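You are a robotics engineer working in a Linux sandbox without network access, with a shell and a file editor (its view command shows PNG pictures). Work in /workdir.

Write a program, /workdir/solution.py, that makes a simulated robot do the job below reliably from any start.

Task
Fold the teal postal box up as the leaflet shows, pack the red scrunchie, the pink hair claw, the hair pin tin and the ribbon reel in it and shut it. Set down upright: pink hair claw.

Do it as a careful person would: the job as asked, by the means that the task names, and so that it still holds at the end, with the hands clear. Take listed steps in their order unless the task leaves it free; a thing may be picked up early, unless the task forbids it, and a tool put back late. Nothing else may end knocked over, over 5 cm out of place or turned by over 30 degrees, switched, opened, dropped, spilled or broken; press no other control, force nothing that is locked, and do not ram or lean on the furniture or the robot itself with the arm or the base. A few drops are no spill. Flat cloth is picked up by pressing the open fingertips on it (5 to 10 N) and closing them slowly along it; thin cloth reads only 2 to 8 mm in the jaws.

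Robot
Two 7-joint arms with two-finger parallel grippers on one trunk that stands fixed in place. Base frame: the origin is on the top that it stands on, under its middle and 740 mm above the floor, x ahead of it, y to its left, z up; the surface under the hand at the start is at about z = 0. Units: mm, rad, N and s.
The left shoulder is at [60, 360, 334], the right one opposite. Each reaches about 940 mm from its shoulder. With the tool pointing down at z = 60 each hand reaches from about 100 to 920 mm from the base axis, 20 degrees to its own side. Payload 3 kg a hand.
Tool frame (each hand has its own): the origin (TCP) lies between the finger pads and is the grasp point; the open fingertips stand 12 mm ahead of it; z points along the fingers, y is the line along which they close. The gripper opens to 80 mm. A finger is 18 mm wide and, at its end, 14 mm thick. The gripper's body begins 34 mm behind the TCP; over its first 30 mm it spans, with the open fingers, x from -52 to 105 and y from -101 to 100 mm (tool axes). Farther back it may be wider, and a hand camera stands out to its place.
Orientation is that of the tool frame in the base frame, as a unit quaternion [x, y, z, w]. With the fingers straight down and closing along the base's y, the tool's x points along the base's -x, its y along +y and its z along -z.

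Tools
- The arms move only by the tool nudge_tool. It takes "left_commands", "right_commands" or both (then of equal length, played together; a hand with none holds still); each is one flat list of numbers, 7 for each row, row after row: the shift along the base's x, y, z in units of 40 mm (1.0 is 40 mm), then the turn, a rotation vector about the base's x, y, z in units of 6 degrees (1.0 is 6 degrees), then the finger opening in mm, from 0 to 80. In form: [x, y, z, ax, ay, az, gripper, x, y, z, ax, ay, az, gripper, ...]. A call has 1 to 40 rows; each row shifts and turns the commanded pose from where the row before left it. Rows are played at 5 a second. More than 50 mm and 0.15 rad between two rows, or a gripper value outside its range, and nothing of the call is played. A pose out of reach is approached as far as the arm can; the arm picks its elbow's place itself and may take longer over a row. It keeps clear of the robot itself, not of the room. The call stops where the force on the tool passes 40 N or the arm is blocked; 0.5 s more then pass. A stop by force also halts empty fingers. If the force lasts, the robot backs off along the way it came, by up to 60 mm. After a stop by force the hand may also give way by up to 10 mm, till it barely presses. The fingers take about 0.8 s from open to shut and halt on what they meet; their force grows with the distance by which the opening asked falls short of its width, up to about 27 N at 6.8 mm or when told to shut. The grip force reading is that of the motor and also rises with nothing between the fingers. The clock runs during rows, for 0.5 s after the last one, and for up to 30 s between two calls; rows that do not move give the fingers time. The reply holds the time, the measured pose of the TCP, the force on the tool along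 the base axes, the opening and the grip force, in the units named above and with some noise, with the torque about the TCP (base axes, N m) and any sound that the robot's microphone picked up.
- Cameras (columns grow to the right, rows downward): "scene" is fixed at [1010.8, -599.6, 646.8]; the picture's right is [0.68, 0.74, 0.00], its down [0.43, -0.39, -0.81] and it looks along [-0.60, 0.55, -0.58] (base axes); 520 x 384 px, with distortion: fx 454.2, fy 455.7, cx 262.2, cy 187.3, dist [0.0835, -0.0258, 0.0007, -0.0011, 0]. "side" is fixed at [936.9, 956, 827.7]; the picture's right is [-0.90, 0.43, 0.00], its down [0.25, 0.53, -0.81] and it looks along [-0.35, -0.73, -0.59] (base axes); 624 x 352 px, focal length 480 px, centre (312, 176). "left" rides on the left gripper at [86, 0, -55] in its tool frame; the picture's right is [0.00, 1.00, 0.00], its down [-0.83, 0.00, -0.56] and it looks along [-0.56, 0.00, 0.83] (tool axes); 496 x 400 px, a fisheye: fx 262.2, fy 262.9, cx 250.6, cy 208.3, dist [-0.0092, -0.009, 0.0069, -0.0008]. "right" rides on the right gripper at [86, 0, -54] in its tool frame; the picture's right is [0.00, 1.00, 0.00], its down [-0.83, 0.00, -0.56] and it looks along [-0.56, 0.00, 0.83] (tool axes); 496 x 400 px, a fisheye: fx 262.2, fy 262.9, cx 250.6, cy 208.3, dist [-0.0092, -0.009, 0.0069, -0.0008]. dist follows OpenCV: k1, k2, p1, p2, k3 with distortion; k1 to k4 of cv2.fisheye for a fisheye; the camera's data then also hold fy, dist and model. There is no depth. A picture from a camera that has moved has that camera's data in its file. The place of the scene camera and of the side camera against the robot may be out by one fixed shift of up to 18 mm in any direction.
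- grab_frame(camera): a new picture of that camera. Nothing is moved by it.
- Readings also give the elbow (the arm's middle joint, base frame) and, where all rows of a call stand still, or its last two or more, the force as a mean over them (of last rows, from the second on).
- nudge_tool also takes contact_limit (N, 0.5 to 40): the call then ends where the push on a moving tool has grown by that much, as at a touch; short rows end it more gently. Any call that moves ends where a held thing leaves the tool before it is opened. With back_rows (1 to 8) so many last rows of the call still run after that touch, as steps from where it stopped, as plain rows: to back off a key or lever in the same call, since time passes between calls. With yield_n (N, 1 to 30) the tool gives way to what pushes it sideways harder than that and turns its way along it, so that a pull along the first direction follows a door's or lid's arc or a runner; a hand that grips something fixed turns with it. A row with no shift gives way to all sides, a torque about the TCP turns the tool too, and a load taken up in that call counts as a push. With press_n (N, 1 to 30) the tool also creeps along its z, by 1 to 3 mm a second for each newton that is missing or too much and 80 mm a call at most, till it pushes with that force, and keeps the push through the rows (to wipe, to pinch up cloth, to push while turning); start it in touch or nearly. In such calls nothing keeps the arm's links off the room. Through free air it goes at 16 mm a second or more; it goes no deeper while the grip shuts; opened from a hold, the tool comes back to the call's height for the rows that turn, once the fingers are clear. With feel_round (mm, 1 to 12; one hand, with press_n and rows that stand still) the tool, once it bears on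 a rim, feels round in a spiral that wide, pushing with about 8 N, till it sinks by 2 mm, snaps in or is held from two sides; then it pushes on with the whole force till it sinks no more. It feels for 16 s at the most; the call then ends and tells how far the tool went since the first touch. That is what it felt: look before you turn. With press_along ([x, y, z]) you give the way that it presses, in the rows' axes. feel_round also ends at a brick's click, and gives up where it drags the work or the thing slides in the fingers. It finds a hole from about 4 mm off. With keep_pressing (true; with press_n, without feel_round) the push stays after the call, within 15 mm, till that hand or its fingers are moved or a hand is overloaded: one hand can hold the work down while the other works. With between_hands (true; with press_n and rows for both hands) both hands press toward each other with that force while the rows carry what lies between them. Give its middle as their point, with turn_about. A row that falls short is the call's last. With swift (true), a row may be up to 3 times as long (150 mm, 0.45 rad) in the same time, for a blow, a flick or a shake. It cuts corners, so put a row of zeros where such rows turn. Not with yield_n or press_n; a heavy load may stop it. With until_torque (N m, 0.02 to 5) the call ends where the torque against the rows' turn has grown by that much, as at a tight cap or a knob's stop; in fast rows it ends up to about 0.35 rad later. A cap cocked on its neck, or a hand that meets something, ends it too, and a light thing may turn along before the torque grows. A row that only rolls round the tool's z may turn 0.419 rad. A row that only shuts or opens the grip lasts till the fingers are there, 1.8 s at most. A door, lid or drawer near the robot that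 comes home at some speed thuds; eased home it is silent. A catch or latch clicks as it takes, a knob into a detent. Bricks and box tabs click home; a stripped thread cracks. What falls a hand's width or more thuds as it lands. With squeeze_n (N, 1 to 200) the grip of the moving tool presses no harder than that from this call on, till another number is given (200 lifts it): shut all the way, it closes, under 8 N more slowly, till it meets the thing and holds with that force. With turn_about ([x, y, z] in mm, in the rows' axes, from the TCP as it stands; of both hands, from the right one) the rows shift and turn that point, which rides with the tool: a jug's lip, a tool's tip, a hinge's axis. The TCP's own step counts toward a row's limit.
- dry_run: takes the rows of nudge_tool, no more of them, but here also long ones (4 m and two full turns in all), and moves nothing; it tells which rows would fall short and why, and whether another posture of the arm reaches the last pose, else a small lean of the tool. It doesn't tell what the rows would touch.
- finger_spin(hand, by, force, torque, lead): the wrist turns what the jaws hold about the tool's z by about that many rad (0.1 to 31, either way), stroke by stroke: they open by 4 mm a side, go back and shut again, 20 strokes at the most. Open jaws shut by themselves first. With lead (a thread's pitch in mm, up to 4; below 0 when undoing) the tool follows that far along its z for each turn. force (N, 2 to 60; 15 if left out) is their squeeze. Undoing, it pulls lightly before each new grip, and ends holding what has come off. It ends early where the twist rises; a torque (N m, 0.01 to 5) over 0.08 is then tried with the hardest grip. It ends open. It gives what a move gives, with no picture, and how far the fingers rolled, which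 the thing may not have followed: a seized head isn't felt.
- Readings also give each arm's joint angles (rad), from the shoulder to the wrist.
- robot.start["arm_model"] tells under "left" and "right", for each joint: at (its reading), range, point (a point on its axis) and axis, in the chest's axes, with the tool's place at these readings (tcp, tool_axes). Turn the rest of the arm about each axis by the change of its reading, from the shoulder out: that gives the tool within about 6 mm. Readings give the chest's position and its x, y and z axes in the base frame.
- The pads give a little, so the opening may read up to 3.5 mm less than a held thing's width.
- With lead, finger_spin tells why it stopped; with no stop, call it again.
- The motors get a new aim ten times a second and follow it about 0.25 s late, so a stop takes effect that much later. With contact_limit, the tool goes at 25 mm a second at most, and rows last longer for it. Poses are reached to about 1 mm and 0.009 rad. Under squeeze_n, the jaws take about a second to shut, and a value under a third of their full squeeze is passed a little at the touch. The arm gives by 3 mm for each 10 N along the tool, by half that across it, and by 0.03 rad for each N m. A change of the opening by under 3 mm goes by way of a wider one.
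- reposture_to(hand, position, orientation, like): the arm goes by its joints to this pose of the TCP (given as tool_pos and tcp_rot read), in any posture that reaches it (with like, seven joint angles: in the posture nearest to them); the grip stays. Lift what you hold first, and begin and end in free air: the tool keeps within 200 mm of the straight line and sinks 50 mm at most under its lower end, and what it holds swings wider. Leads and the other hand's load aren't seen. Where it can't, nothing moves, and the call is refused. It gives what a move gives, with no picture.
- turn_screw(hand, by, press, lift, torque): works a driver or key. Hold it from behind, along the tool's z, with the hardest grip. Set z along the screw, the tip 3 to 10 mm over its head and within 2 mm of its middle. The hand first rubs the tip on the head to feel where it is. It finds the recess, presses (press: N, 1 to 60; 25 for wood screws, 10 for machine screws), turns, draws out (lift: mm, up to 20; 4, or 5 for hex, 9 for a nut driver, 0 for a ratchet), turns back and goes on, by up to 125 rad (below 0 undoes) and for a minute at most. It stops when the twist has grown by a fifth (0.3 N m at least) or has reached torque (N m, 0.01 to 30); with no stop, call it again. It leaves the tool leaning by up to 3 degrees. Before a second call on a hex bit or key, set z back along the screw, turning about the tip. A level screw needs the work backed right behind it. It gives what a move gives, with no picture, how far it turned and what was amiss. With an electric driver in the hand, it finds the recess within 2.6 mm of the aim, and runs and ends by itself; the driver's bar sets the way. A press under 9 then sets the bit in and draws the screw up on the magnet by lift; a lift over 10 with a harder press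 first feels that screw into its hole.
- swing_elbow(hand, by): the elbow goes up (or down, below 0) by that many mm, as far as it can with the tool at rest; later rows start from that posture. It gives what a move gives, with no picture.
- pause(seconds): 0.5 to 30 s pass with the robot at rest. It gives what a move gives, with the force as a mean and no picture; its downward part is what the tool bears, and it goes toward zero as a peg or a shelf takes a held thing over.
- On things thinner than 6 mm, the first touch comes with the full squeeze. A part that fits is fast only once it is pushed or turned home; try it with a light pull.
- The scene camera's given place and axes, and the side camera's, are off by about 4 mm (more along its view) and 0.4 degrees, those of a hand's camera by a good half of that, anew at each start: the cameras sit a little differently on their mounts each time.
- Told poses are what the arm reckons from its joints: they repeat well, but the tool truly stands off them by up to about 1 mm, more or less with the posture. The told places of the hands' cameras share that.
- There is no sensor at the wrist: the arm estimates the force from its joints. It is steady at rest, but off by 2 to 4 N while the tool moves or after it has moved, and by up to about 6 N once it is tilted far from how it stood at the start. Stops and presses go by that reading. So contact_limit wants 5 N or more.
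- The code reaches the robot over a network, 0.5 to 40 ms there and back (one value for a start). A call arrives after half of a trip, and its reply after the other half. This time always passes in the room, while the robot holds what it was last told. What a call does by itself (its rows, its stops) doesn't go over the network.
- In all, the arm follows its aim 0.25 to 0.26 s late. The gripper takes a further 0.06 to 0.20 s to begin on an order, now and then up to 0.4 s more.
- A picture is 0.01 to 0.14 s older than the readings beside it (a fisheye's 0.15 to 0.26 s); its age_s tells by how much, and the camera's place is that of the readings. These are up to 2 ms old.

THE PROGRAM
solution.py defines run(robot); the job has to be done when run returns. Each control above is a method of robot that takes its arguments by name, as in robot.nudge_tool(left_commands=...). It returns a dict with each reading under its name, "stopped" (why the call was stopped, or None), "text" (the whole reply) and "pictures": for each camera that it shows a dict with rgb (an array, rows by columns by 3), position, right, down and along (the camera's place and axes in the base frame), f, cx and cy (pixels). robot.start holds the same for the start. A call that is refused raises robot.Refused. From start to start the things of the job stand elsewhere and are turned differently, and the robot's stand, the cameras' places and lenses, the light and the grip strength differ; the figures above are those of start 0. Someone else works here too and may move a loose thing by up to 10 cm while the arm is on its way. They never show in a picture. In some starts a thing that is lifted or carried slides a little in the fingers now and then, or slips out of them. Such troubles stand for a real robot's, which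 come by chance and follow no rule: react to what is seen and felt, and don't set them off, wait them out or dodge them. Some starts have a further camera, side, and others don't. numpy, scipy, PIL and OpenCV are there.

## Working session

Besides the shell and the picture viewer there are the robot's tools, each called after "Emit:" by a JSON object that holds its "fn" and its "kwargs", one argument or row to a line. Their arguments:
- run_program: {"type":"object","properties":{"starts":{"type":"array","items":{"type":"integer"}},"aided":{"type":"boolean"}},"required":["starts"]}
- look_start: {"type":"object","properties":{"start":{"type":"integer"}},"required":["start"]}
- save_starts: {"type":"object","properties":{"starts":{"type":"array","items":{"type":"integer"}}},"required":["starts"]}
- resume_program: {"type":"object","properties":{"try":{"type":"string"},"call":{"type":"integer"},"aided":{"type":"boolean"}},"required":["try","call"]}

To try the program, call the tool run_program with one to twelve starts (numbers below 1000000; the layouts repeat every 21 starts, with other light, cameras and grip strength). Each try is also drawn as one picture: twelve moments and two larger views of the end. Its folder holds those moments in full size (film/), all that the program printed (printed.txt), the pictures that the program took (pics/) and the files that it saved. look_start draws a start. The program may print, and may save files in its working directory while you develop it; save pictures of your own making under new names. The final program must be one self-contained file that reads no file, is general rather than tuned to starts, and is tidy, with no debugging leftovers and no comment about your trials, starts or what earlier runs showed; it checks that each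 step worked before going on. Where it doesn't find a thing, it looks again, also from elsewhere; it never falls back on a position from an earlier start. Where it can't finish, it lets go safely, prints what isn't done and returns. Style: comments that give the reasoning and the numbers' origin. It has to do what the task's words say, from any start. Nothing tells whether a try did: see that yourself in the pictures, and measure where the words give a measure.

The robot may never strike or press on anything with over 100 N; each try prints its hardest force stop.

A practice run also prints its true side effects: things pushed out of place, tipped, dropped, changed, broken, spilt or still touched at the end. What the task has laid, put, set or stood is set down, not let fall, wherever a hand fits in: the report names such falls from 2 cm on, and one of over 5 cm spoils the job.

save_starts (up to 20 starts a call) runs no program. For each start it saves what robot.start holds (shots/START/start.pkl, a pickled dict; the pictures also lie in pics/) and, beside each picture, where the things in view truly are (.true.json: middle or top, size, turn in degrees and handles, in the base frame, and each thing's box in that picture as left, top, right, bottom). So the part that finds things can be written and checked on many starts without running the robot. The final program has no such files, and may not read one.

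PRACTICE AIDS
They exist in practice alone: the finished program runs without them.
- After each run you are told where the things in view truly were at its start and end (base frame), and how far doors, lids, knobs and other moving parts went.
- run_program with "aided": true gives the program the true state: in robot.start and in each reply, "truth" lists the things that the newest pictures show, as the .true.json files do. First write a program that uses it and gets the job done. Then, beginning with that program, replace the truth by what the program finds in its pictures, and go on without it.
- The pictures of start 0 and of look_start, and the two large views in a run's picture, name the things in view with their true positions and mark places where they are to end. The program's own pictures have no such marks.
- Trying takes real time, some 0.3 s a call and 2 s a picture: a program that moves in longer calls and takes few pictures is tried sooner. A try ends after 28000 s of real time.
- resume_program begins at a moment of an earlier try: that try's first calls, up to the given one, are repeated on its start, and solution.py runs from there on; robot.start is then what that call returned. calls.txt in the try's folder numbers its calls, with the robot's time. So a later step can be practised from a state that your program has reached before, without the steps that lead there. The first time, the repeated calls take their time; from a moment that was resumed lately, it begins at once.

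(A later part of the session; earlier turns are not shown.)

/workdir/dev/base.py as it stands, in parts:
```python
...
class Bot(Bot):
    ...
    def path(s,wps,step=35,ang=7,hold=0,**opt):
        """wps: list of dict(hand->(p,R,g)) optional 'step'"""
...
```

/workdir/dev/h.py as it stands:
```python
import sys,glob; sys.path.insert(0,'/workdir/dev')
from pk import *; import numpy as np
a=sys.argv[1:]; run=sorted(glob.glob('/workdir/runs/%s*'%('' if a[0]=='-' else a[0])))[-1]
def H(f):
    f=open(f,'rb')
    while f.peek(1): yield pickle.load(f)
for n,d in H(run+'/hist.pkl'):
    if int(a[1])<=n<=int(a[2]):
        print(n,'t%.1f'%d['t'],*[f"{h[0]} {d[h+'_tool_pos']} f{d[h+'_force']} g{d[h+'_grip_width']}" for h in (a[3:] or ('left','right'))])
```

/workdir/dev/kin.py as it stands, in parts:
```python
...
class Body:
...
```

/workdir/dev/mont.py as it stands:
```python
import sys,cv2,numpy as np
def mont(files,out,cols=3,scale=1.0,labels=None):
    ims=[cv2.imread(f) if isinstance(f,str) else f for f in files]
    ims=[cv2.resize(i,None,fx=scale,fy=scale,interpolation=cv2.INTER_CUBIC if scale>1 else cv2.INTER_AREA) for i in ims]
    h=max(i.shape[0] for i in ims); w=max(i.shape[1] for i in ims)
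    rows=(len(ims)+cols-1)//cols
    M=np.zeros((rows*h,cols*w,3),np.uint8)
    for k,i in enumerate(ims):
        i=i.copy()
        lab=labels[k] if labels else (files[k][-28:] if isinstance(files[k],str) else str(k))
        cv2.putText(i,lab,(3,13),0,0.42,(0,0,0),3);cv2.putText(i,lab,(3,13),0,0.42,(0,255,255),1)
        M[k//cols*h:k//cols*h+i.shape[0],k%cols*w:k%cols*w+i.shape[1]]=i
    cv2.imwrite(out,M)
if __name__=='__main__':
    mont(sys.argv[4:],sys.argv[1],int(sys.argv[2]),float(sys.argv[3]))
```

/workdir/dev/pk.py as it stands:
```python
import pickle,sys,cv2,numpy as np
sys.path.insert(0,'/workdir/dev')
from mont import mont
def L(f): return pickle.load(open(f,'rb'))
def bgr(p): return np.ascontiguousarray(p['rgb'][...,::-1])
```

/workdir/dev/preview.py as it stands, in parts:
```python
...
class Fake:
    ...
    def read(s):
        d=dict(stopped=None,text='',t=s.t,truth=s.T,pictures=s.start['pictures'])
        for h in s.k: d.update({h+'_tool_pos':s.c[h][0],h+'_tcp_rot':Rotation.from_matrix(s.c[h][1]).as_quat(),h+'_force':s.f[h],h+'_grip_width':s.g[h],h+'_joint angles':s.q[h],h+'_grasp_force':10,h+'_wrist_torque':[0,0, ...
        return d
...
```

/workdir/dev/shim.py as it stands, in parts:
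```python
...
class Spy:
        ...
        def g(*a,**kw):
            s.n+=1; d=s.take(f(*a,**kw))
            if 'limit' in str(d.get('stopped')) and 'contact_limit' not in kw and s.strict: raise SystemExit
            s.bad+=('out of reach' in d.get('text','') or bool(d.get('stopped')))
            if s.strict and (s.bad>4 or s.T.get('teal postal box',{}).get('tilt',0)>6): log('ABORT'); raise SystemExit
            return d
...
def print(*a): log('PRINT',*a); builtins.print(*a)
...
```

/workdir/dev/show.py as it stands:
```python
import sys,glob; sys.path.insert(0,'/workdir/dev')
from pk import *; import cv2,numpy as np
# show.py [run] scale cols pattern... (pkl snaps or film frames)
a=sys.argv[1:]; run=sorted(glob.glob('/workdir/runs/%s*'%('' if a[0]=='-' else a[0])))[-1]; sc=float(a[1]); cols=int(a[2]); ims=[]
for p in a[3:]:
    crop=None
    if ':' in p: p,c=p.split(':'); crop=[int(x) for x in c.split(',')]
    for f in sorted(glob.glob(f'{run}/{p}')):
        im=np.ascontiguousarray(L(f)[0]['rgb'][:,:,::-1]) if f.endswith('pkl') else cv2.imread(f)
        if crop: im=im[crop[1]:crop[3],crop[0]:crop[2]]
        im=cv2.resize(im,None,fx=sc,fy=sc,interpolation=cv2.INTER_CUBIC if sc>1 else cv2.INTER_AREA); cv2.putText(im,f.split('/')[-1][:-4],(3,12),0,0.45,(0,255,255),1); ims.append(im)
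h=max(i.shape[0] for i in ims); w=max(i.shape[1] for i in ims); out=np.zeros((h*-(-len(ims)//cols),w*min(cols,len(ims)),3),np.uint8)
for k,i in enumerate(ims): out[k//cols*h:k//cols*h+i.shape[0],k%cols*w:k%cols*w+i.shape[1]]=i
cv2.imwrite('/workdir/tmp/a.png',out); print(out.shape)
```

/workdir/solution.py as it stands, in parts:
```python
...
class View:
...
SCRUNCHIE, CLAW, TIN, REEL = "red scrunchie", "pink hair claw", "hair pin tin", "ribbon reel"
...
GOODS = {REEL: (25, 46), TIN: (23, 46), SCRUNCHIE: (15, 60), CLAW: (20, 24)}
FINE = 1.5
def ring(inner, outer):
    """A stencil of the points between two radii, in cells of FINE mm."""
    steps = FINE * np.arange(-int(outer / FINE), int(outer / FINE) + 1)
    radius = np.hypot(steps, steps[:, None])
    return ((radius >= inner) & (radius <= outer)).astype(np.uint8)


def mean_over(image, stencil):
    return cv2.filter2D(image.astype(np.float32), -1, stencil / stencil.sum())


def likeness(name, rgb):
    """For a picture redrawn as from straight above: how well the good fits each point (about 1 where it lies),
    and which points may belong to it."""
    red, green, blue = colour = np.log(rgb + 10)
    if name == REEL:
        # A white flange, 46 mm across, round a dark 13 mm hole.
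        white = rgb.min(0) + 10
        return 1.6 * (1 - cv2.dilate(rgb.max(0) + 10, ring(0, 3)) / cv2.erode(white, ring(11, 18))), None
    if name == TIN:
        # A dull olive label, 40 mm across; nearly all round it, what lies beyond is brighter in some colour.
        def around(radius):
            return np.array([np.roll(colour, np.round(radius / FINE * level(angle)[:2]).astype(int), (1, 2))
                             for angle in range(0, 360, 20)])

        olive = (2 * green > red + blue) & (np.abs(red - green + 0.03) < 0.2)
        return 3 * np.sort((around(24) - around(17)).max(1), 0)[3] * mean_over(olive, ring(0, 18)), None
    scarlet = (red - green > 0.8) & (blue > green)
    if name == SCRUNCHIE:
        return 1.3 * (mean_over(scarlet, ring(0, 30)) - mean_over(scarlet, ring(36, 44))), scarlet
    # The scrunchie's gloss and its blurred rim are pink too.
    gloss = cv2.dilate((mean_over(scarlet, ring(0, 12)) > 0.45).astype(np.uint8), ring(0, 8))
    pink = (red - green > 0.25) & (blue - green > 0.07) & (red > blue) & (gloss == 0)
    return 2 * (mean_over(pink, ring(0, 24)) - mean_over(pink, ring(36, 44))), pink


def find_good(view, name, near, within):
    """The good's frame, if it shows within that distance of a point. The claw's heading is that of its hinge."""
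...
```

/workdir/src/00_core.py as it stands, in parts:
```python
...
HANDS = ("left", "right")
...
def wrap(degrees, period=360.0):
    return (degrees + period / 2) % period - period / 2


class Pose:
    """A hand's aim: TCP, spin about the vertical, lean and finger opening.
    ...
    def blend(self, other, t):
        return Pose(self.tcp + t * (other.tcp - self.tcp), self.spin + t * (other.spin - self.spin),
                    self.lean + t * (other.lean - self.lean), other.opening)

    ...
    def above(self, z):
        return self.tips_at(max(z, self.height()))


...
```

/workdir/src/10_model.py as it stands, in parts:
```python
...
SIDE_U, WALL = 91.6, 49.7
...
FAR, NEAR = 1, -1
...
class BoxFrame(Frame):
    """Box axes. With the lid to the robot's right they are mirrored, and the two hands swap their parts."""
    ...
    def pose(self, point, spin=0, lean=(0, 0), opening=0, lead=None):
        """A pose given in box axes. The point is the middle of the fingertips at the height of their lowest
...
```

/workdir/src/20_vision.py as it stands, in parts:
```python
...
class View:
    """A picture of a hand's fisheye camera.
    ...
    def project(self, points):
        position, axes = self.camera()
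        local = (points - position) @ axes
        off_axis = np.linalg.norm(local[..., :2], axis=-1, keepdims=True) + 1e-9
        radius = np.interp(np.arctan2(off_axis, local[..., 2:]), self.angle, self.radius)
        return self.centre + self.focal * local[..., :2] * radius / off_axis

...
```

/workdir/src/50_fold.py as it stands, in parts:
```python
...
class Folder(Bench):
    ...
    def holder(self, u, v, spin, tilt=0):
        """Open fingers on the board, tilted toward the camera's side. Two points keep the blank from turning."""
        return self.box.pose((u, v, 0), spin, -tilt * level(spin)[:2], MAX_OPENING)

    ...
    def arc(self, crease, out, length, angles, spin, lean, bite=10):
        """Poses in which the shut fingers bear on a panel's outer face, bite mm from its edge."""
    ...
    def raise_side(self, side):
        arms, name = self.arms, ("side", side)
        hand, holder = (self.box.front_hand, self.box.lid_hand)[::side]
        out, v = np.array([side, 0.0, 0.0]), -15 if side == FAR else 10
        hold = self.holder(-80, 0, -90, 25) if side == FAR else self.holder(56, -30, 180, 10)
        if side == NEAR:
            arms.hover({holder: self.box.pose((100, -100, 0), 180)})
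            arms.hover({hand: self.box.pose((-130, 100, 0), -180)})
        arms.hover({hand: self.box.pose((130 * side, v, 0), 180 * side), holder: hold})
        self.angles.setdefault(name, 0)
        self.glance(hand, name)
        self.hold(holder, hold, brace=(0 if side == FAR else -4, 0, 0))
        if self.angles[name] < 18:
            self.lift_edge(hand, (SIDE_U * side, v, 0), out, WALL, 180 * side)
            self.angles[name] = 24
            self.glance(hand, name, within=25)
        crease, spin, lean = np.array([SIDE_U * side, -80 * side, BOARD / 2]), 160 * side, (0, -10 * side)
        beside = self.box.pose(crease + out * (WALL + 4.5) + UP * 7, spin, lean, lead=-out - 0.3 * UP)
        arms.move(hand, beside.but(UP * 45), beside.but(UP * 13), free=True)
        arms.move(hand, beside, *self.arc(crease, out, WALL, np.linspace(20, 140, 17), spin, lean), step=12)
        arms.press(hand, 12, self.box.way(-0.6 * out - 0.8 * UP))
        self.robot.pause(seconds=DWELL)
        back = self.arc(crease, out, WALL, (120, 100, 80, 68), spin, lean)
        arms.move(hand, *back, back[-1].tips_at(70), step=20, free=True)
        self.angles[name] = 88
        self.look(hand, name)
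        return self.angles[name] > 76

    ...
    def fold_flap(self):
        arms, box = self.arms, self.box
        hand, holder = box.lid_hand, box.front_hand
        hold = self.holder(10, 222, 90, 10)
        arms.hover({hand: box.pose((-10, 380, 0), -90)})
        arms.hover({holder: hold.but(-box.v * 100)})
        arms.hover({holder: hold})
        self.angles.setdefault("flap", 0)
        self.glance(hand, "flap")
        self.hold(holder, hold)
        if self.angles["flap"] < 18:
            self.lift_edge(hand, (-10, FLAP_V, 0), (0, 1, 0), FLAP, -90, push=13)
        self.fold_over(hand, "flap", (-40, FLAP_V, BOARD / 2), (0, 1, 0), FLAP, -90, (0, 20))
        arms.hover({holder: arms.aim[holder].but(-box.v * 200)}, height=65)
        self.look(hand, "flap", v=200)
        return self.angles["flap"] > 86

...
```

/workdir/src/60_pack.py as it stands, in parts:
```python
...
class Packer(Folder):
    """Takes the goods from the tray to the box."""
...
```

```bash
cd /workdir; python3 dev/h.py 077_start5 248 253 | cut -c1-150;  python3 dev/h.py 077_start0 99 107 | cut -c1-150; python3 dev/h.py 077_start2 90 94 | cut -c1-150; python3 dev/h.py 077_start2 104 108 | cut -c1-150;  python3 dev/h.py 077_start0 168 190 | cut -c1-150; python3 dev/h.py 077_start5 164 190 right | cut -c1-150
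```

```text
249 t517.2 l [655.9, 279.2, 18.9] f[0.2, -1.0, 0.7] g0.0 r [473.1, 206.8, 17.2] f[-6.4, -3.0, 21.3] g80.0
250 t519.1 l [643.3, 278.4, 21.7] f[7.8, -2.9, 1.2] g0.0 r [473.1, 206.8, 17.2] f[-6.4, -3.2, 21.3] g80.0
251 t521.2 l [618.3, 276.3, 42.2] f[5.2, -1.9, -4.6] g0.0 r [473.1, 206.9, 17.4] f[-6.6, -2.9, 21.8] g80.0
252 t522.1 l [615.6, 276.8, 44.8] f[0.3, -2.5, -0.4] g0.0 r [472.5, 207.7, 18.5] f[-2.3, 1.5, 3.8] g79.8
253 t524.0 l [615.0, 276.5, 116.5] f[0.7, 0.0, -0.7] g13.9 r [472.8, 206.9, 17.4] f[-1.3, 0.7, 1.2] g80.0
99 t193.4 l [506.6, 224.1, 15.1] f[-3.2, 1.8, 5.9] g79.8 r [607.1, -102.9, 96.6] f[0.2, 1.3, 0.3] g0.0
100 t195.2 l [506.7, 224.1, 15.0] f[-6.7, 2.7, 15.9] g79.8 r [607.1, -102.9, 96.7] f[-0.1, 1.3, 0.0] g0.0
101 t196.8 l [506.7, 224.1, 15.0] f[-7.0, 3.0, 16.0] g79.8 r [609.1, -99.9, 79.7] f[1.4, -0.6, 1.4] g69.7
102 t200.1 l [507.4, 224.0, 15.0] f[-5.0, 2.6, 15.9] g80.0 r [593.1, -100.7, 37.3] f[-0.3, -0.6, -0.4] g2.8
103 t205.5 l [507.4, 223.9, 15.0] f[-3.1, 3.4, 15.5] g80.0 r [583.1, -19.2, 39.1] f[2.4, -8.6, 1.3] g2.8
104 t210.7 l [507.3, 224.1, 15.0] f[-2.8, 4.0, 15.0] g79.8 r [559.1, -61.1, 80.3] f[0.7, 0.3, 0.1] g29.7
105 t214.1 l [507.3, 224.1, 15.0] f[-2.0, 4.5, 14.5] g79.8 r [415.2, -104.1, 79.8] f[0.9, -0.9, 1.0] g69.7
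106 t216.7 l [507.3, 223.9, 15.2] f[-0.5, 1.7, 0.6] g79.6 r [433.0, -103.2, 37.7] f[1.2, -0.1, -0.5] g2.8
107 t219.0 l [507.4, 223.5, 112.4] f[0.1, 1.4, -0.8] g79.6 r [432.9, -103.2, 37.7] f[0.8, -0.4, -0.4] g2.8
90 t194.5 l [536.1, -14.5, 17.1] f[-1.7, 3.1, 6.9] g80.1 r [349.5, -63.2, 97.1] f[0.4, -0.7, -0.2] g0.0
91 t196.4 l [536.1, -14.8, 16.8] f[4.8, 3.9, 20.1] g80.1 r [349.4, -63.2, 97.2] f[0.6, -0.8, -0.5] g0.0
92 t197.6 l [536.1, -14.8, 16.8] f[4.3, 4.0, 20.2] g80.1 r [325.9, -65.5, 15.2] f[0.2, 0.1, 0.2] g0.0
93 t199.7 l [536.2, -14.7, 17.1] f[0.6, 1.6, 2.0] g79.9 r [326.0, -64.7, 12.3] f[-0.6, -1.3, -0.6] g0.0
94 t202.1 l [536.0, -14.8, 113.5] f[0.2, 0.6, -0.3] g80.1 r [326.0, -64.7, 12.3] f[0.1, -1.5, -0.9] g0.0
104 t219.7 l [535.8, -16.3, 16.7] f[2.6, 0.7, 19.1] g79.6 r [349.6, -63.2, 96.7] f[0.7, -0.4, 1.7] g0.0
105 t220.9 l [535.8, -16.3, 16.7] f[3.0, 2.6, 19.7] g79.6 r [325.8, -67.8, 15.3] f[-0.1, -0.8, 0.6] g0.0
106 t223.2 l [535.7, -16.4, 16.7] f[3.5, 2.9, 19.0] g79.6 r [326.0, -66.4, 12.2] f[-0.8, -2.6, 7.3] g0.0
107 t224.6 l [535.7, -16.4, 16.7] f[3.3, 3.1, 19.2] g79.6 r [325.8, -66.7, 12.7] f[1.2, -0.3, -0.1] g0.0
108 t225.9 l [535.7, -16.4, 16.7] f[3.4, 2.9, 19.2] g79.6 r [330.5, -66.7, 12.8] f[-10.3, -3.6, 3.0] g0.0
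168 t377.3 l [509.5, 126.4, 62.1] f[0.8, 1.8, 11.2] g78.4 r [569.3, -47.9, 65.4] f[1.3, 1.2, 3.5] g54.5
169 t378.8 l [509.2, 126.4, 55.6] f[-1.9, 0.1, 8.2] g62.3 r [569.3, -48.0, 65.4] f[1.2, 1.4, 3.8] g54.5
170 t380.4 l [509.4, 126.4, 54.1] f[-2.1, 1.2, 13.7] g61.2 r [569.3, -48.0, 65.4] f[1.2, 1.3, 3.3] g54.5
171 t382.5 l [509.6, 126.4, 53.9] f[-3.8, -0.5, 13.8] g61.0 r [569.7, -44.8, 37.5] f[0.5, 0.2, 2.5] g37.0
172 t383.8 l [508.9, 126.5, 72.7] f[0.2, -0.6, -1.8] g69.9 r [569.5, -44.7, 37.3] f[0.4, 0.3, 2.3] g37.3
173 t384.9 l [508.9, 109.3, 71.2] f[-0.4, 1.0, -1.0] g69.9 r [569.5, -44.8, 37.3] f[0.6, 0.3, 1.9] g37.3
174 t386.1 l [509.9, 108.5, 18.1] f[-0.7, 0.0, 1.0] g69.9 r [569.5, -44.8, 37.3] f[0.5, -0.2, 1.8] g37.3
175 t387.4 l [510.1, 108.4, 15.2] f[-3.8, 2.2, 8.4] g69.9 r [569.6, -44.9, 37.3] f[0.7, -0.4, 1.7] g37.3
176 t389.1 l [510.1, 108.4, 15.1] f[-4.3, 2.1, 15.0] g69.9 r [569.6, -44.9, 37.3] f[0.6, -0.4, 1.5] g37.3
177 t391.4 l [510.6, 108.4, 15.3] f[-3.2, 2.0, 14.7] g70.8 r [570.7, -52.1, 31.0] f[0.2, -0.9, 12.0] g22.3
178 t393.4 l [511.4, 109.0, 15.3] f[-2.1, 2.9, 14.4] g70.2 r [572.0, -55.5, 28.2] f[0.2, -13.3, 11.0] g12.7
179 t394.3 l [511.6, 109.1, 15.4] f[-1.6, 3.2, 13.8] g70.2 r [572.1, -57.0, 27.7] f[4.0, 1.4, 6.6] g10.8
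180 t395.5 l [511.8, 109.0, 15.4] f[-0.6, 2.3, 14.7] g70.2 r [572.2, -57.1, 27.1] f[3.7, -6.1, 5.7] g9.0
181 t396.2 l [511.8, 108.8, 15.4] f[-0.8, 2.3, 14.6] g70.2 r [571.9, -57.3, 27.0] f[3.3, -1.5, 5.3] g9.0
182 t397.1 l [511.8, 108.7, 15.4] f[-0.3, 1.8, 14.4] g70.2 r [571.9, -57.4, 27.0] f[-1.4, 1.5, 1.2] g9.2
183 t398.6 l [512.0, 108.5, 15.2] f[1.0, 0.4, 12.7] g70.2 r [574.0, -57.4, 20.8] f[-2.9, -3.2, 16.1] g9.2
184 t400.2 l [512.1, 108.5, 15.3] f[0.2, 1.5, 13.0] g69.9 r [574.2, -57.3, 20.5] f[-7.0, -6.2, 27.6] g9.2
185 t403.3 l [512.3, 108.5, 15.4] f[0.0, 1.7, 12.9] g69.9 r [576.4, -57.2, 19.8] f[-0.2, -5.4, 29.6] g9.2
186 t406.4 l [512.4, 108.5, 15.4] f[1.3, 1.0, 12.4] g69.9 r [577.5, -56.9, 19.0] f[1.8, -2.2, 28.5] g9.4
187 t409.6 l [512.4, 108.5, 15.5] f[0.7, 2.0, 13.1] g69.9 r [577.8, -56.8, 18.7] f[0.2, -5.7, 31.0] g9.4
188 t410.9 l [512.2, 108.4, 15.5] f[-1.8, 2.6, 15.1] g69.9 r [572.4, -58.1, 26.9] f[1.6, -1.9, 0.1] g16.3
189 t412.6 l [504.1, 209.0, 67.7] f[0.4, -0.9, -1.2] g69.9 r [572.7, -57.4, 28.1] f[1.3, -0.4, -0.5] g16.3
190 t414.1 l [504.2, 208.5, 67.7] f[-0.3, -0.3, -0.3] g69.9 r [572.4, -57.7, 82.7] f[1.2, -1.2, -0.4] g30.4
164 t363.7 r [544.2, -10.9, 64.2] f[-1.6, 1.8, 3.4] g53.9
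165 t365.8 r [544.3, -10.9, 64.2] f[-1.4, 2.1, 3.2] g54.0
166 t367.3 r [544.3, -10.9, 64.2] f[-1.5, 2.2, 3.1] g53.9
167 t369.4 r [544.3, -8.1, 37.8] f[-0.5, 3.1, 4.7] g36.8
168 t370.6 r [544.2, -8.1, 37.6] f[-0.3, 3.2, 4.0] g36.8
169 t371.7 r [544.3, -7.8, 37.7] f[-1.2, 3.0, 3.7] g36.8
170 t372.8 r [544.3, -7.9, 37.7] f[-1.4, 3.4, 3.6] g36.9
171 t374.1 r [544.3, -7.9, 37.8] f[-1.1, 3.4, 3.3] g36.9
172 t375.8 r [544.4, -7.9, 37.8] f[-1.3, 3.4, 3.1] g36.9
173 t378.0 r [545.3, -14.4, 31.1] f[0.4, 3.0, 10.9] g22.6
174 t379.3 r [545.4, -14.8, 31.0] f[-3.8, -5.3, 19.2] g21.8
175 t380.9 r [545.7, -16.9, 30.4] f[-2.7, -2.0, 15.6] g20.2
176 t382.0 r [545.7, -14.6, 29.4] f[-2.0, -4.5, 12.1] g21.4
177 t383.4 r [545.6, -17.7, 29.4] f[-2.4, -4.3, 15.5] g18.0
178 t384.5 r [546.0, -15.4, 28.4] f[-1.2, -4.8, 14.3] g19.1
179 t385.9 r [545.8, -19.3, 28.5] f[-2.4, -3.6, 15.0] g14.5
180 t387.0 r [546.1, -17.5, 27.7] f[-0.2, -4.3, 11.4] g15.3
181 t388.4 r [545.9, -20.1, 27.4] f[0.2, 0.0, 11.7] g12.0
182 t389.5 r [545.9, -18.9, 26.9] f[-1.2, -3.4, 8.4] g11.8
183 t390.9 r [545.3, -20.8, 26.6] f[1.7, 3.2, 8.2] g10.5
184 t392.0 r [545.4, -20.4, 26.0] f[-0.6, -1.2, 5.7] g9.3
185 t392.7 r [545.3, -20.8, 26.0] f[-0.2, 2.6, 5.1] g9.3
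186 t393.6 r [545.4, -20.9, 26.0] f[-3.5, 4.7, 1.3] g9.4
187 t395.1 r [547.8, -20.7, 18.8] f[-4.4, 1.4, 14.9] g9.4
188 t396.7 r [547.8, -20.9, 18.1] f[-7.3, -1.9, 29.6] g9.4
189 t399.8 r [549.3, -20.6, 18.1] f[-2.9, -1.1, 28.7] g9.4
190 t401.1 r [546.0, -21.8, 28.2] f[-0.3, 1.9, 0.9] g16.3
```

```bash
cd /workdir; python3 - <<'E'
import sys; sys.path.insert(0,'dev'); from sub import *
sub('50',"self.holder(-80, 0, -90, 25) if side == FAR","self.holder(-50, -10, 0, 22) if side == FAR")
sub('50',"hold = self.holder(10, 222, 90, 10)","hold = self.holder(10, 200, 90, 10)")
E
sh dev/mk < tmp/body; ARMS=30 python3 dev/preview.py 5 12 2 16 | cut -c1-700; echo; J3=0.4 ARMS=30 python3 dev/preview.py 5 2 | cut -c1-700
```

```text
5 t=504 work 525 73 5 farside:raise_side arms=-3@901; farside:hold lj7=0@845; farside:lift_edge arms=27@872; nearside:raise_side arms=6@901; nearside:hold arms=1@848; nearside:lift_edge arms=-11@878; nearside:view_box arms=26@677; fronwall:roll_front arms=-19@996; fronwall:square_sides arms=13@1027; fronwall:hold arms=-19@845; fronwall:seat_tabs arms=-6@1037; nearwing:hold arms=28@848; nearwing:lift_edge arms=1@878; nearwing:fold_over arms=21@1073; farwing:fold_wing arms=29@1090; theflap:lift_edge arms=23@872; theflap:fold_over arms=12@1077; backwall:raise_back arms=21@1148; thelid:shut arms=7@1186
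12 t=505 work 515 55 -3 farside:raise_side arms=4@901; farside:hold lj7=0@845; nearside:raise_side arms=7@901; nearside:hold arms=4@848; nearside:lift_edge arms=-8@878; nearside:view_box arms=29@677; fronwall:roll_front arms=-19@996; fronwall:square_sides arms=13@1027; fronwall:hold arms=-19@845; fronwall:seat_tabs arms=-6@1037; nearwing:hold arms=17@848; nearwing:lift_edge arms=-12@878; nearwing:fold_over arms=7@1073; farwing:fold_wing arms=28@1090; theflap:lift_edge arms=28@872; theflap:fold_over arms=17@1077; backwall:raise_back arms=21@1148; thelid:shut arms=7@1186
2 t=606 work 485 -50 180 farside:raise_side arms=-20@912; farside:hold rREACH=-1@845; farside:lift_edge arms=28@861; farside:view_box rj7=2@677 arms=18@677; nearside:raise_side arms=6@901; nearside:hold arms=3@848; nearside:lift_edge arms=-9@878; nearside:view_box arms=25@677; fronwall:roll_front arms=3@988; fronwall:square_sides arms=13@1027; fronwall:hold arms=11@845; fronwall:seat_tabs arms=19@1053; nearwing:lift_edge arms=5@878; nearwing:fold_over arms=24@1073; farwing:lift_edge arms=22@861; theflap:lift_edge arms=28@872; theflap:fold_over arms=13@1077; backwall:raise_back arms=21@1148; thelid:shut arms=7@1186; leafback:carry_leaflet lelbow=-1@812
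16 t=608 work 435 -50 180 farside:raise_side arms=-49@912; farside:hold rREACH=-1@845 arms=29@845; farside:lift_edge arms=15@861; farside:view_box rREACH=-1@677 arms=17@677 rj7=0@677; nearside:raise_side arms=-2@912 rj7=0@912; nearside:hold arms=3@848; nearside:lift_edge arms=-8@878; nearside:view_box arms=26@677; fronwall:roll_front arms=4@988 lj7=0@988 lREACH=-1@988; fronwall:square_sides arms=13@1027; fronwall:hold arms=11@845; fronwall:seat_tabs arms=19@1053; nearwing:lift_edge arms=20@878; farwing:fold_wing arms=29@1091; farwing:lift_edge arms=22@861; theflap:fold_over arms=11@1077; backwall:raise_back arms=21@1148; thelid:shut arms=7@1186; leafplac:view_box lpole=-10@677; leafback:carr

5 t=504 work 525 73 5 farside:raise_side arms=9@901; farside:hold lj7=0@845 lREACH=-1@845; nearside:raise_side arms=10@901; nearside:hold arms=10@845; nearside:lift_edge arms=0@878; fronears:fold_ear rj7=0@934; backears:fold_ear lj7=0@934; fronwall:roll_front arms=-19@996; fronwall:square_sides arms=13@1027; fronwall:hold arms=-19@845; fronwall:seat_tabs arms=-6@1037; nearwing:lift_edge arms=29@878; farwing:fold_wing arms=25@1091; farwing:lift_edge arms=28@861; theflap:fold_over arms=22@1077; backwall:raise_back arms=21@1148; thelid:shut arms=7@1186
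2 t=606 work 485 -50 180 farside:raise_side arms=-15@912; farside:hold rREACH=-1@845; farside:lift_edge arms=21@872; farside:view_box rj7=0@677 arms=20@677; nearside:raise_side arms=13@901; nearside:hold arms=13@845; nearside:lift_edge arms=7@878; fronears:fold_ear lj7=0@934; backears:fold_ear rj7=0@934; fronwall:roll_front arms=3@988; fronwall:square_sides arms=13@1027; fronwall:hold arms=11@845; fronwall:seat_tabs arms=19@1053; nearwing:lift_edge arms=26@878; farwing:fold_wing arms=25@1091; farwing:lift_edge arms=27@872; theflap:fold_over arms=18@1077; backwall:raise_back arms=21@1148; thelid:shut arms=7@1186; leafback:carry_leaflet lelbow=-3@812
```

```bash
cd /workdir; cat > dev/scan.py <<'E'
import sys,glob; sys.path.insert(0,'/workdir/dev')
from pk import *; import kin; from kin import *
for f in sorted(glob.glob('/workdir/src/[0-6]*.py')): exec(open(f).read())
st=L('/workdir/shots/0/start.pkl'); K={h:Kin(st,h) for h in HANDS}
def body(h,pose,j3):
    kin.J3=j3; k=K[h]; q=k.q0.copy(); t,R=k.fk(q)[:2]; a=Pose(t,0)
    for p in [a.blend(pose.above(100),x) for x in np.linspace(0,1,7)[1:]]+[pose]: q,e=k.ik(q,p.tcp,p.axes)
    b=Body(k,q,pose.opening); b.q=q; b.e=e; return b
def J(x,y,h):
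    j=Packer.__new__(Packer); j.box=BoxFrame((x,y),h); return j
def gap(a,b): return min(a.sd(b.X),b.sd(a.X))
E
cat > tmp/s1.py <<'E'
import sys; sys.path.insert(0,'/workdir/dev'); from scan import *
Js=[J(525,73,5),J(503,30,0),J(485,-50,180),J(435,-50,180)]
P=[[[body(j.box.front_hand,p,j3) for j3 in(0,0.7)] for p in(j.box.pose((133,-20,35),180),j.arc(np.array([SIDE_U,-80,1.5]),(1,0,0),WALL,[140],160,(0,-10))[0],j.arc(np.array([SIDE_U,-80,1.5]),(1,0,0),WALL,[140],160,(12,-10))[0])] for j in Js]
for a in[(-80,0,-90,25),(-80,20,-90,25),(-80,20,-90,10),(-90,20,-90,10),(-90,20,-90,0),(-90,20,-90,-10),(-80,20,-60,12),(-70,15,-45,12),(-70,15,-45,20),(-60,0,0,12),(-60,0,-180,-12),(-60,0,-180,-25)]:
    o=''
    for j,p in zip(Js,P):
        H=[body(j.box.lid_hand,j.holder(*a),j3) for j3 in(0,0.4)]
        o+=' | '+' '.join('%3d/%3d'%tuple(min(gap(h,b) for h in H) for b in bb) for bb in p)+' j5 %.1f j6 %.2f'%tuple(H[0].q[4:6])+('X' if max(h.e for h in H)>2 else '')
    print(str(a).ljust(20),o)
E
python3 tmp/s1.py
```

```text
(-80, 0, -90, 25)     |  -4/  2 -31/  8   9/ 24 j5 1.6 j6 0.29 |  -2/ 10 -29/ 14  12/ 28 j5 1.6 j6 0.28 | -16/  0 -37/ 17  -1/ 22 j5 1.7 j6 0.29 | -39/-11 -46/ 20 -19/ 11 j5 1.9 j6 0.29
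(-80, 20, -90, 25)    |  -8/  4 -20/ 24  14/ 35 j5 1.6 j6 0.30 |  -5/ 14 -18/ 30  16/ 38 j5 1.6 j6 0.30 | -18/  6 -22/ 35   5/ 35 j5 1.7 j6 0.31 | -36/ -1 -27/ 39  -8/ 27 j5 1.9 j6 0.31
(-80, 20, -90, 10)    |  13/ 36  27/ 51  53/ 63 j5 0.6 j6 0.10 |  16/ 45  27/ 51  52/ 64 j5 0.6 j6 0.10 |  19/ 45  31/ 51  54/ 63 j5 0.7 j6 0.07 |  21/ 45  18/ 51  53/ 63 j5 1.0 j6 0.00
(-90, 20, -90, 10)    |  21/ 43  31/ 59  59/ 68 j5 0.7 j6 0.08 |  24/ 52  31/ 59  59/ 68 j5 0.6 j6 0.09 |  26/ 54  35/ 54  60/ 68 j5 0.8 j6 0.05 |  29/ 54  22/ 54  60/ 68 j5 1.1 j6 -0.01
(-90, 20, -90, 0)     |   7/ 21   0/ 40  34/ 54 j5 -0.0 j6 0.20 |   8/ 29   0/ 45  34/ 55 j5 -0.0 j6 0.22 |   9/ 33   2/ 41  34/ 55 j5 -0.0 j6 0.17 |  11/ 40   1/ 41  34/ 55 j5 -0.0 j6 0.10
(-90, 20, -90, -10)   |   0/  8 -30/  5  13/ 24 j5 -0.3 j6 0.42 |   4/ 14 -30/ 10  13/ 26 j5 -0.3 j6 0.43 |   4/ 17 -29/ 19  13/ 30 j5 -0.4 j6 0.38 |   4/ 23 -29/ 25  13/ 30 j5 -0.4 j6 0.33
(-80, 20, -60, 12)    |  33/ 53  38/ 75  69/ 86 j5 0.5 j6 -0.08 |  35/ 62  38/ 75  69/ 86 j5 0.5 j6 -0.07 |  38/ 67  42/ 84  70/ 99 j5 0.6 j6 -0.12 |  41/ 72  41/ 88  70/ 99 j5 0.8 j6 -0.23
(-70, 15, -45, 12)    |  27/ 46  28/ 70  61/ 83 j5 0.1 j6 -0.10 |  29/ 55  28/ 75  60/ 85 j5 0.1 j6 -0.08 |  31/ 59  31/ 65  62/ 90 j5 0.1 j6 -0.14 |  34/ 67  31/ 69  61/ 91 j5 0.0 j6 -0.21
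(-70, 15, -45, 20)    |  50/ 70  58/ 89  91/100 j5 0.1 j6 -0.33 |  52/ 78  57/ 89  91/100 j5 0.1 j6 -0.32 |  61/ 89  55/ 78  92/100 j5 0.8 j6 -0.44 |  63/ 97  55/ 82  91/100 j5 0.4 j6 -0.48
(-60, 0, 0, 12)       |  20/ 28  -4/ 29  38/ 51 j5 -0.7 j6 0.08 |  20/ 34  -4/ 34  38/ 53 j5 -0.6 j6 0.09 |  20/ 38  -2/ 42  38/ 56 j5 -0.9 j6 0.07 |  18/ 44  -2/ 43  38/ 57 j5 -1.2 j6 0.08
(-60, 0, -180, -12)   |  20/ 28  -4/ 29  38/ 39 j5 -0.7 j6 0.09 |  20/ 34  -4/ 34  38/ 39 j5 -0.7 j6 0.10 |  20/ 38  -2/ 36  38/ 39 j5 -0.9 j6 0.07 |  19/ 44  -2/ 35  38/ 39 j5 -1.1 j6 0.07
(-60, 0, -180, -25)   |  29/ 51  31/ 47  56/ 56 j5 -1.7 j6 0.24 |  34/ 63  32/ 47  56/ 56 j5 -1.7 j6 0.24 |  28/ 59  30/ 47  56/ 56 j5 -1.8 j6 0.27 |  20/ 56  24/ 46  49/ 56 j5 -1.8 j6 0.30
```

```bash
cd /workdir; python3 dev/show.py 077_start0 0.8 3 's37[67]*.pkl' 's379*.pkl' 's346*.pkl'; cp tmp/a.png tmp/b.png; python3 dev/show.py 077_start2 0.8 3 's398*.pkl' 's400*.pkl' 's389*.pkl'; python3 -c "
import cv2,numpy as np; a=cv2.imread('tmp/b.png')[:320];b=cv2.imread('tmp/a.png'); cv2.imwrite('tmp/a.png',np.vstack([a,b]))"; cat dev/gt.py; cat dev/vis.py
```

```text
(640, 1191, 3)
(320, 1191, 3)
exec(open('/workdir/dev/vis.py').read())
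_l=likeness; last=[0]
def likeness(n,rgb): r=_l(n,rgb); last[0]=r[0]; return r
S={}
for r in sorted(sum((glob.glob('/workdir/runs/%s*'%a) for a in sys.argv[1:]),[])):
    F=sorted(glob.glob(r+'/s0*.pkl'))
    for i,f in enumerate(F):
        p,T,m=L(f)[:3]; T=L(F[-1])[1]; v=View(p,L([x for x in F if x[-9:]==f[-9:]][-1])[2])
        for n in GOODS:
            c=np.array(T[n]['centre']); px=v.project(c); ins=(px>25).all() and px[0]<470 and px[1]<280
            W=200; g=find_good(v,n,c,W); st=np.arange(-W-45,W+45,FINE); R=np.hypot(st,st[:,None]); sc=last[0]
            e=(g.origin-c)[:2] if g else [99,99]
            S.setdefault((n,'far' if i<4 else 'tray' if i==4 else 'near'),[]).append((ins,sc[R<12].max(),sc[R>45].max(),np.hypot(*e),wrap(g.heading-T[n].get('yaw',0),180) if g and n==CLAW else 0,f[14:]))
for k,v in sorted(S.items()):
    A=np.array([x[:5] for x in v],float); I=A[A[:,0]>0]
    print(k,'true',np.sort(I[:,1])[[0,1,2,len(I)//2]],'false',np.sort(A[:,2])[-3:],'err',np.sort(I[:,3])[[len(I)//2,-2,-1]],np.sort(abs(I[:,4]))[[len(I)//2,-2,-1]] if k[0]==CLAW else '')
print([(x[5][:-13],round(float(x[3]),1),round(x[4])) for k in('near','tray') for x in S[CLAW,k] if 's014' in x[5] or k=='tray'])
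import sys,glob,time; sys.path.insert(0,'/workdir/dev')
from pk import *
for _f in sorted(glob.glob('/workdir/src/[0-3]*.py')): exec(compile(open(_f).read(),_f,'exec'))
np.set_printoptions(precision=2,suppress=True,linewidth=200)
def draw(view,box=None,angles={},leaf=None,sc=1):
    im=cv2.resize(bgr(view.picture),None,fx=sc,fy=sc,interpolation=cv2.INTER_CUBIC); P=lambda p:np.round(((view.project(p)+.5)*sc-.5)*16).astype(np.int32)
    if box:
        for o,_ in folded(angles): cv2.polylines(im,[P(box.place(o))],True,(0,0,255),1,cv2.LINE_AA,4)
    if leaf:
        c=np.array([(-210,-96.5,0),(210,-96.5,0),(210,56.5,265),(-210,56.5,265)]); cv2.polylines(im,[P(leaf.place(np.vstack([np.linspace(a,b,12) for a,b in zip(c,np.roll(c,-1,0))])))],True,(255,0,0),1,cv2.LINE_AA,4)
    return im
```

View /workdir/tmp/a.png

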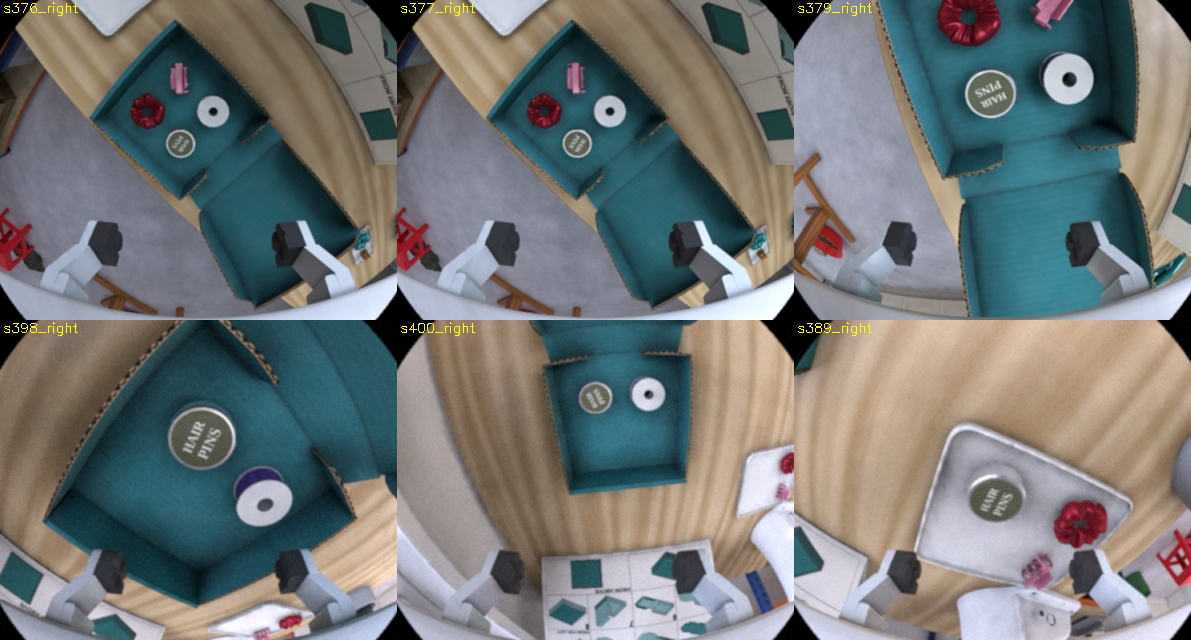

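```bash
cd /workdir; python3 - <<'E'
import sys; sys.path.insert(0,'dev'); from sub import *
sub('30',"""        # A dull olive label, 40 mm across; nearly all round it, what lies beyond is brighter in some colour.
""","""        # A dull olive label, 40 mm across; nearly all round it, what lies beyond is brighter or more teal.
""")
sub('30',"""        return 3 * np.sort((around(24) - around(17)).max(1), 0)[3] * mean_over(olive, ring(0, 18)), None""",
"""        rise = around(25) - around(17)
        contrast = np.maximum(rise.max(1), 0.6 * (rise[:, 1] - rise[:, 0]))
        return 3 * np.sort(contrast, 0)[3] * mean_over(olive, ring(0, 18)), None""")
sub('30',"olive = (2 * green > red + blue) & (np.abs(red - green + 0.03) < 0.2)","olive = (2 * green > red + blue + 0.05) & (np.abs(red - green + 0.03) < 0.2)")
E
cat > dev/gt.py <<'E'
exec(open('/workdir/dev/vis.py').read())
_l=likeness; last=[0]
def likeness(n,rgb): r=_l(n,rgb); last[0]=r[0]; return r
S={}
for r in sorted(sum((glob.glob('/workdir/runs/%s*'%a) for a in sys.argv[1:]),[])):
    F=sorted(glob.glob(r+'/s[0-9]*[tf]t.pkl')+glob.glob(r+'/s[0-9]*ht.pkl'))
    for i,f in enumerate(F):
        X=L(f); p,T,m=X[:3]; late=len(X)>4 and 'back' in X[4]
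        if not late and (len(F)>20 and i>3): continue
        if not late: T=L(F[min(len(F)-1,12)])[1]
        v=View(p,m)
        for n in GOODS:
            if n not in T: continue
            c=np.array(T[n]['centre']); px=v.project(c); ins=(px>35).all() and px[0]<460 and px[1]<270
            W=200; g=find_good(v,n,c,W); st=np.arange(-W-45,W+45,FINE); R=np.hypot(st,st[:,None]); sc=last[0]
            e=(g.origin-c)[:2] if g else [99,99]; inbox=late and np.hypot(*(c-X[3][0])[:2])<90
            S.setdefault((n,'box' if inbox else 'far' if i<4 else 'near'),[]).append((ins,sc[R<12].max(),sc[R>45].max(),np.hypot(*e),wrap(g.heading-T[n].get('yaw',0),180) if g and n==CLAW else 0,f[14:]))
for k,v in sorted(S.items()):
    A=np.array([x[:5] for x in v],float); I=A[A[:,0]>0]
    print(k,len(I),'true',np.sort(I[:,1])[[0,1,2,len(I)//2]],'false',np.sort(A[:,2])[-3:],'err',np.sort(I[:,3])[[len(I)//2,-2,-1]],np.sort(abs(I[:,4]))[[len(I)//2,-2,-1]] if k[0]==CLAW else '',min([x for x in v if x[0]],key=lambda x:x[1])[5][:-9],max(v,key=lambda x:x[2])[5][:-9])
E
python3 dev/gt.py 07
```

```text
('hair pin tin', 'box') 29 true [0.69 0.76 0.77 1.05] false [0.25 0.26 0.3 ] err [1.32 3.46 3.71]  077_start2/s404_ 077_start0/s383_
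('hair pin tin', 'far') 50 true [0.   0.   0.57 1.04] false [0.25 0.28 0.28] err [  3.89 140.01 140.01]  076_start3/s022_ 073_start5/s002
('hair pin tin', 'near') 46 true [0.4  0.48 0.57 1.35] false [0.23 0.24 0.34] err [  2.35 140.01 140.01]  073_start9/s014_ 073_start12/s016_
('pink hair claw', 'box') 7 true [0.96 0.96 0.96 0.99] false [0.   0.   0.01] err [1.45 1.81 2.5 ] [2.46 3.1  4.31] 077_start0/s376_ 074_start3/s451_
('pink hair claw', 'far') 43 true [0.25 0.31 0.71 0.97] false [0.26 0.34 0.34] err [  5.   140.01 140.01] [ 4.47 15.54 16.72] 073_start23/s005 076_start3/s008_
('pink hair claw', 'near') 65 true [0.68 0.95 0.98 1.21] false [0.4  0.41 1.29] err [2.89 7.42 8.03] [ 9.28 44.92 46.59] 074_start2/s014 077_start2/s398_
('red scrunchie', 'box') 9 true [0.77 0.79 0.82 0.89] false [0.07 0.08 0.2 ] err [1.08 2.22 2.66]  077_start0/s383_ 074_start3/s439_
('red scrunchie', 'far') 39 true [0.64 0.65 0.65 0.72] false [0.1 0.1 0.1] err [ 3.01  7.84 12.8 ]  077_start2/s003_ 076_start3/s022_
('red scrunchie', 'near') 81 true [0.07 0.25 0.65 0.98] false [0.29 0.7  0.93] err [ 2.61 39.67 40.68]  076_start3/s059_ 076_start3/s059_
('ribbon reel', 'box') 32 true [0.82 0.82 0.84 1.16] false [0.   0.03 0.03] err [1.6  3.22 3.82]  077_start2/s398_ 077_start0/s351_
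('ribbon reel', 'far') 49 true [0.42 0.45 0.45 0.82] false [0.22 0.24 0.27] err [  3.78 140.01 140.01]  073_start12/s002 072_start6/s003_
('ribbon reel', 'near') 57 true [0.37 0.43 0.48 1.15] false [0.   0.02 0.11] err [  2.16 140.01 140.01]  077_start2/s323_ 077_start2/s319
```

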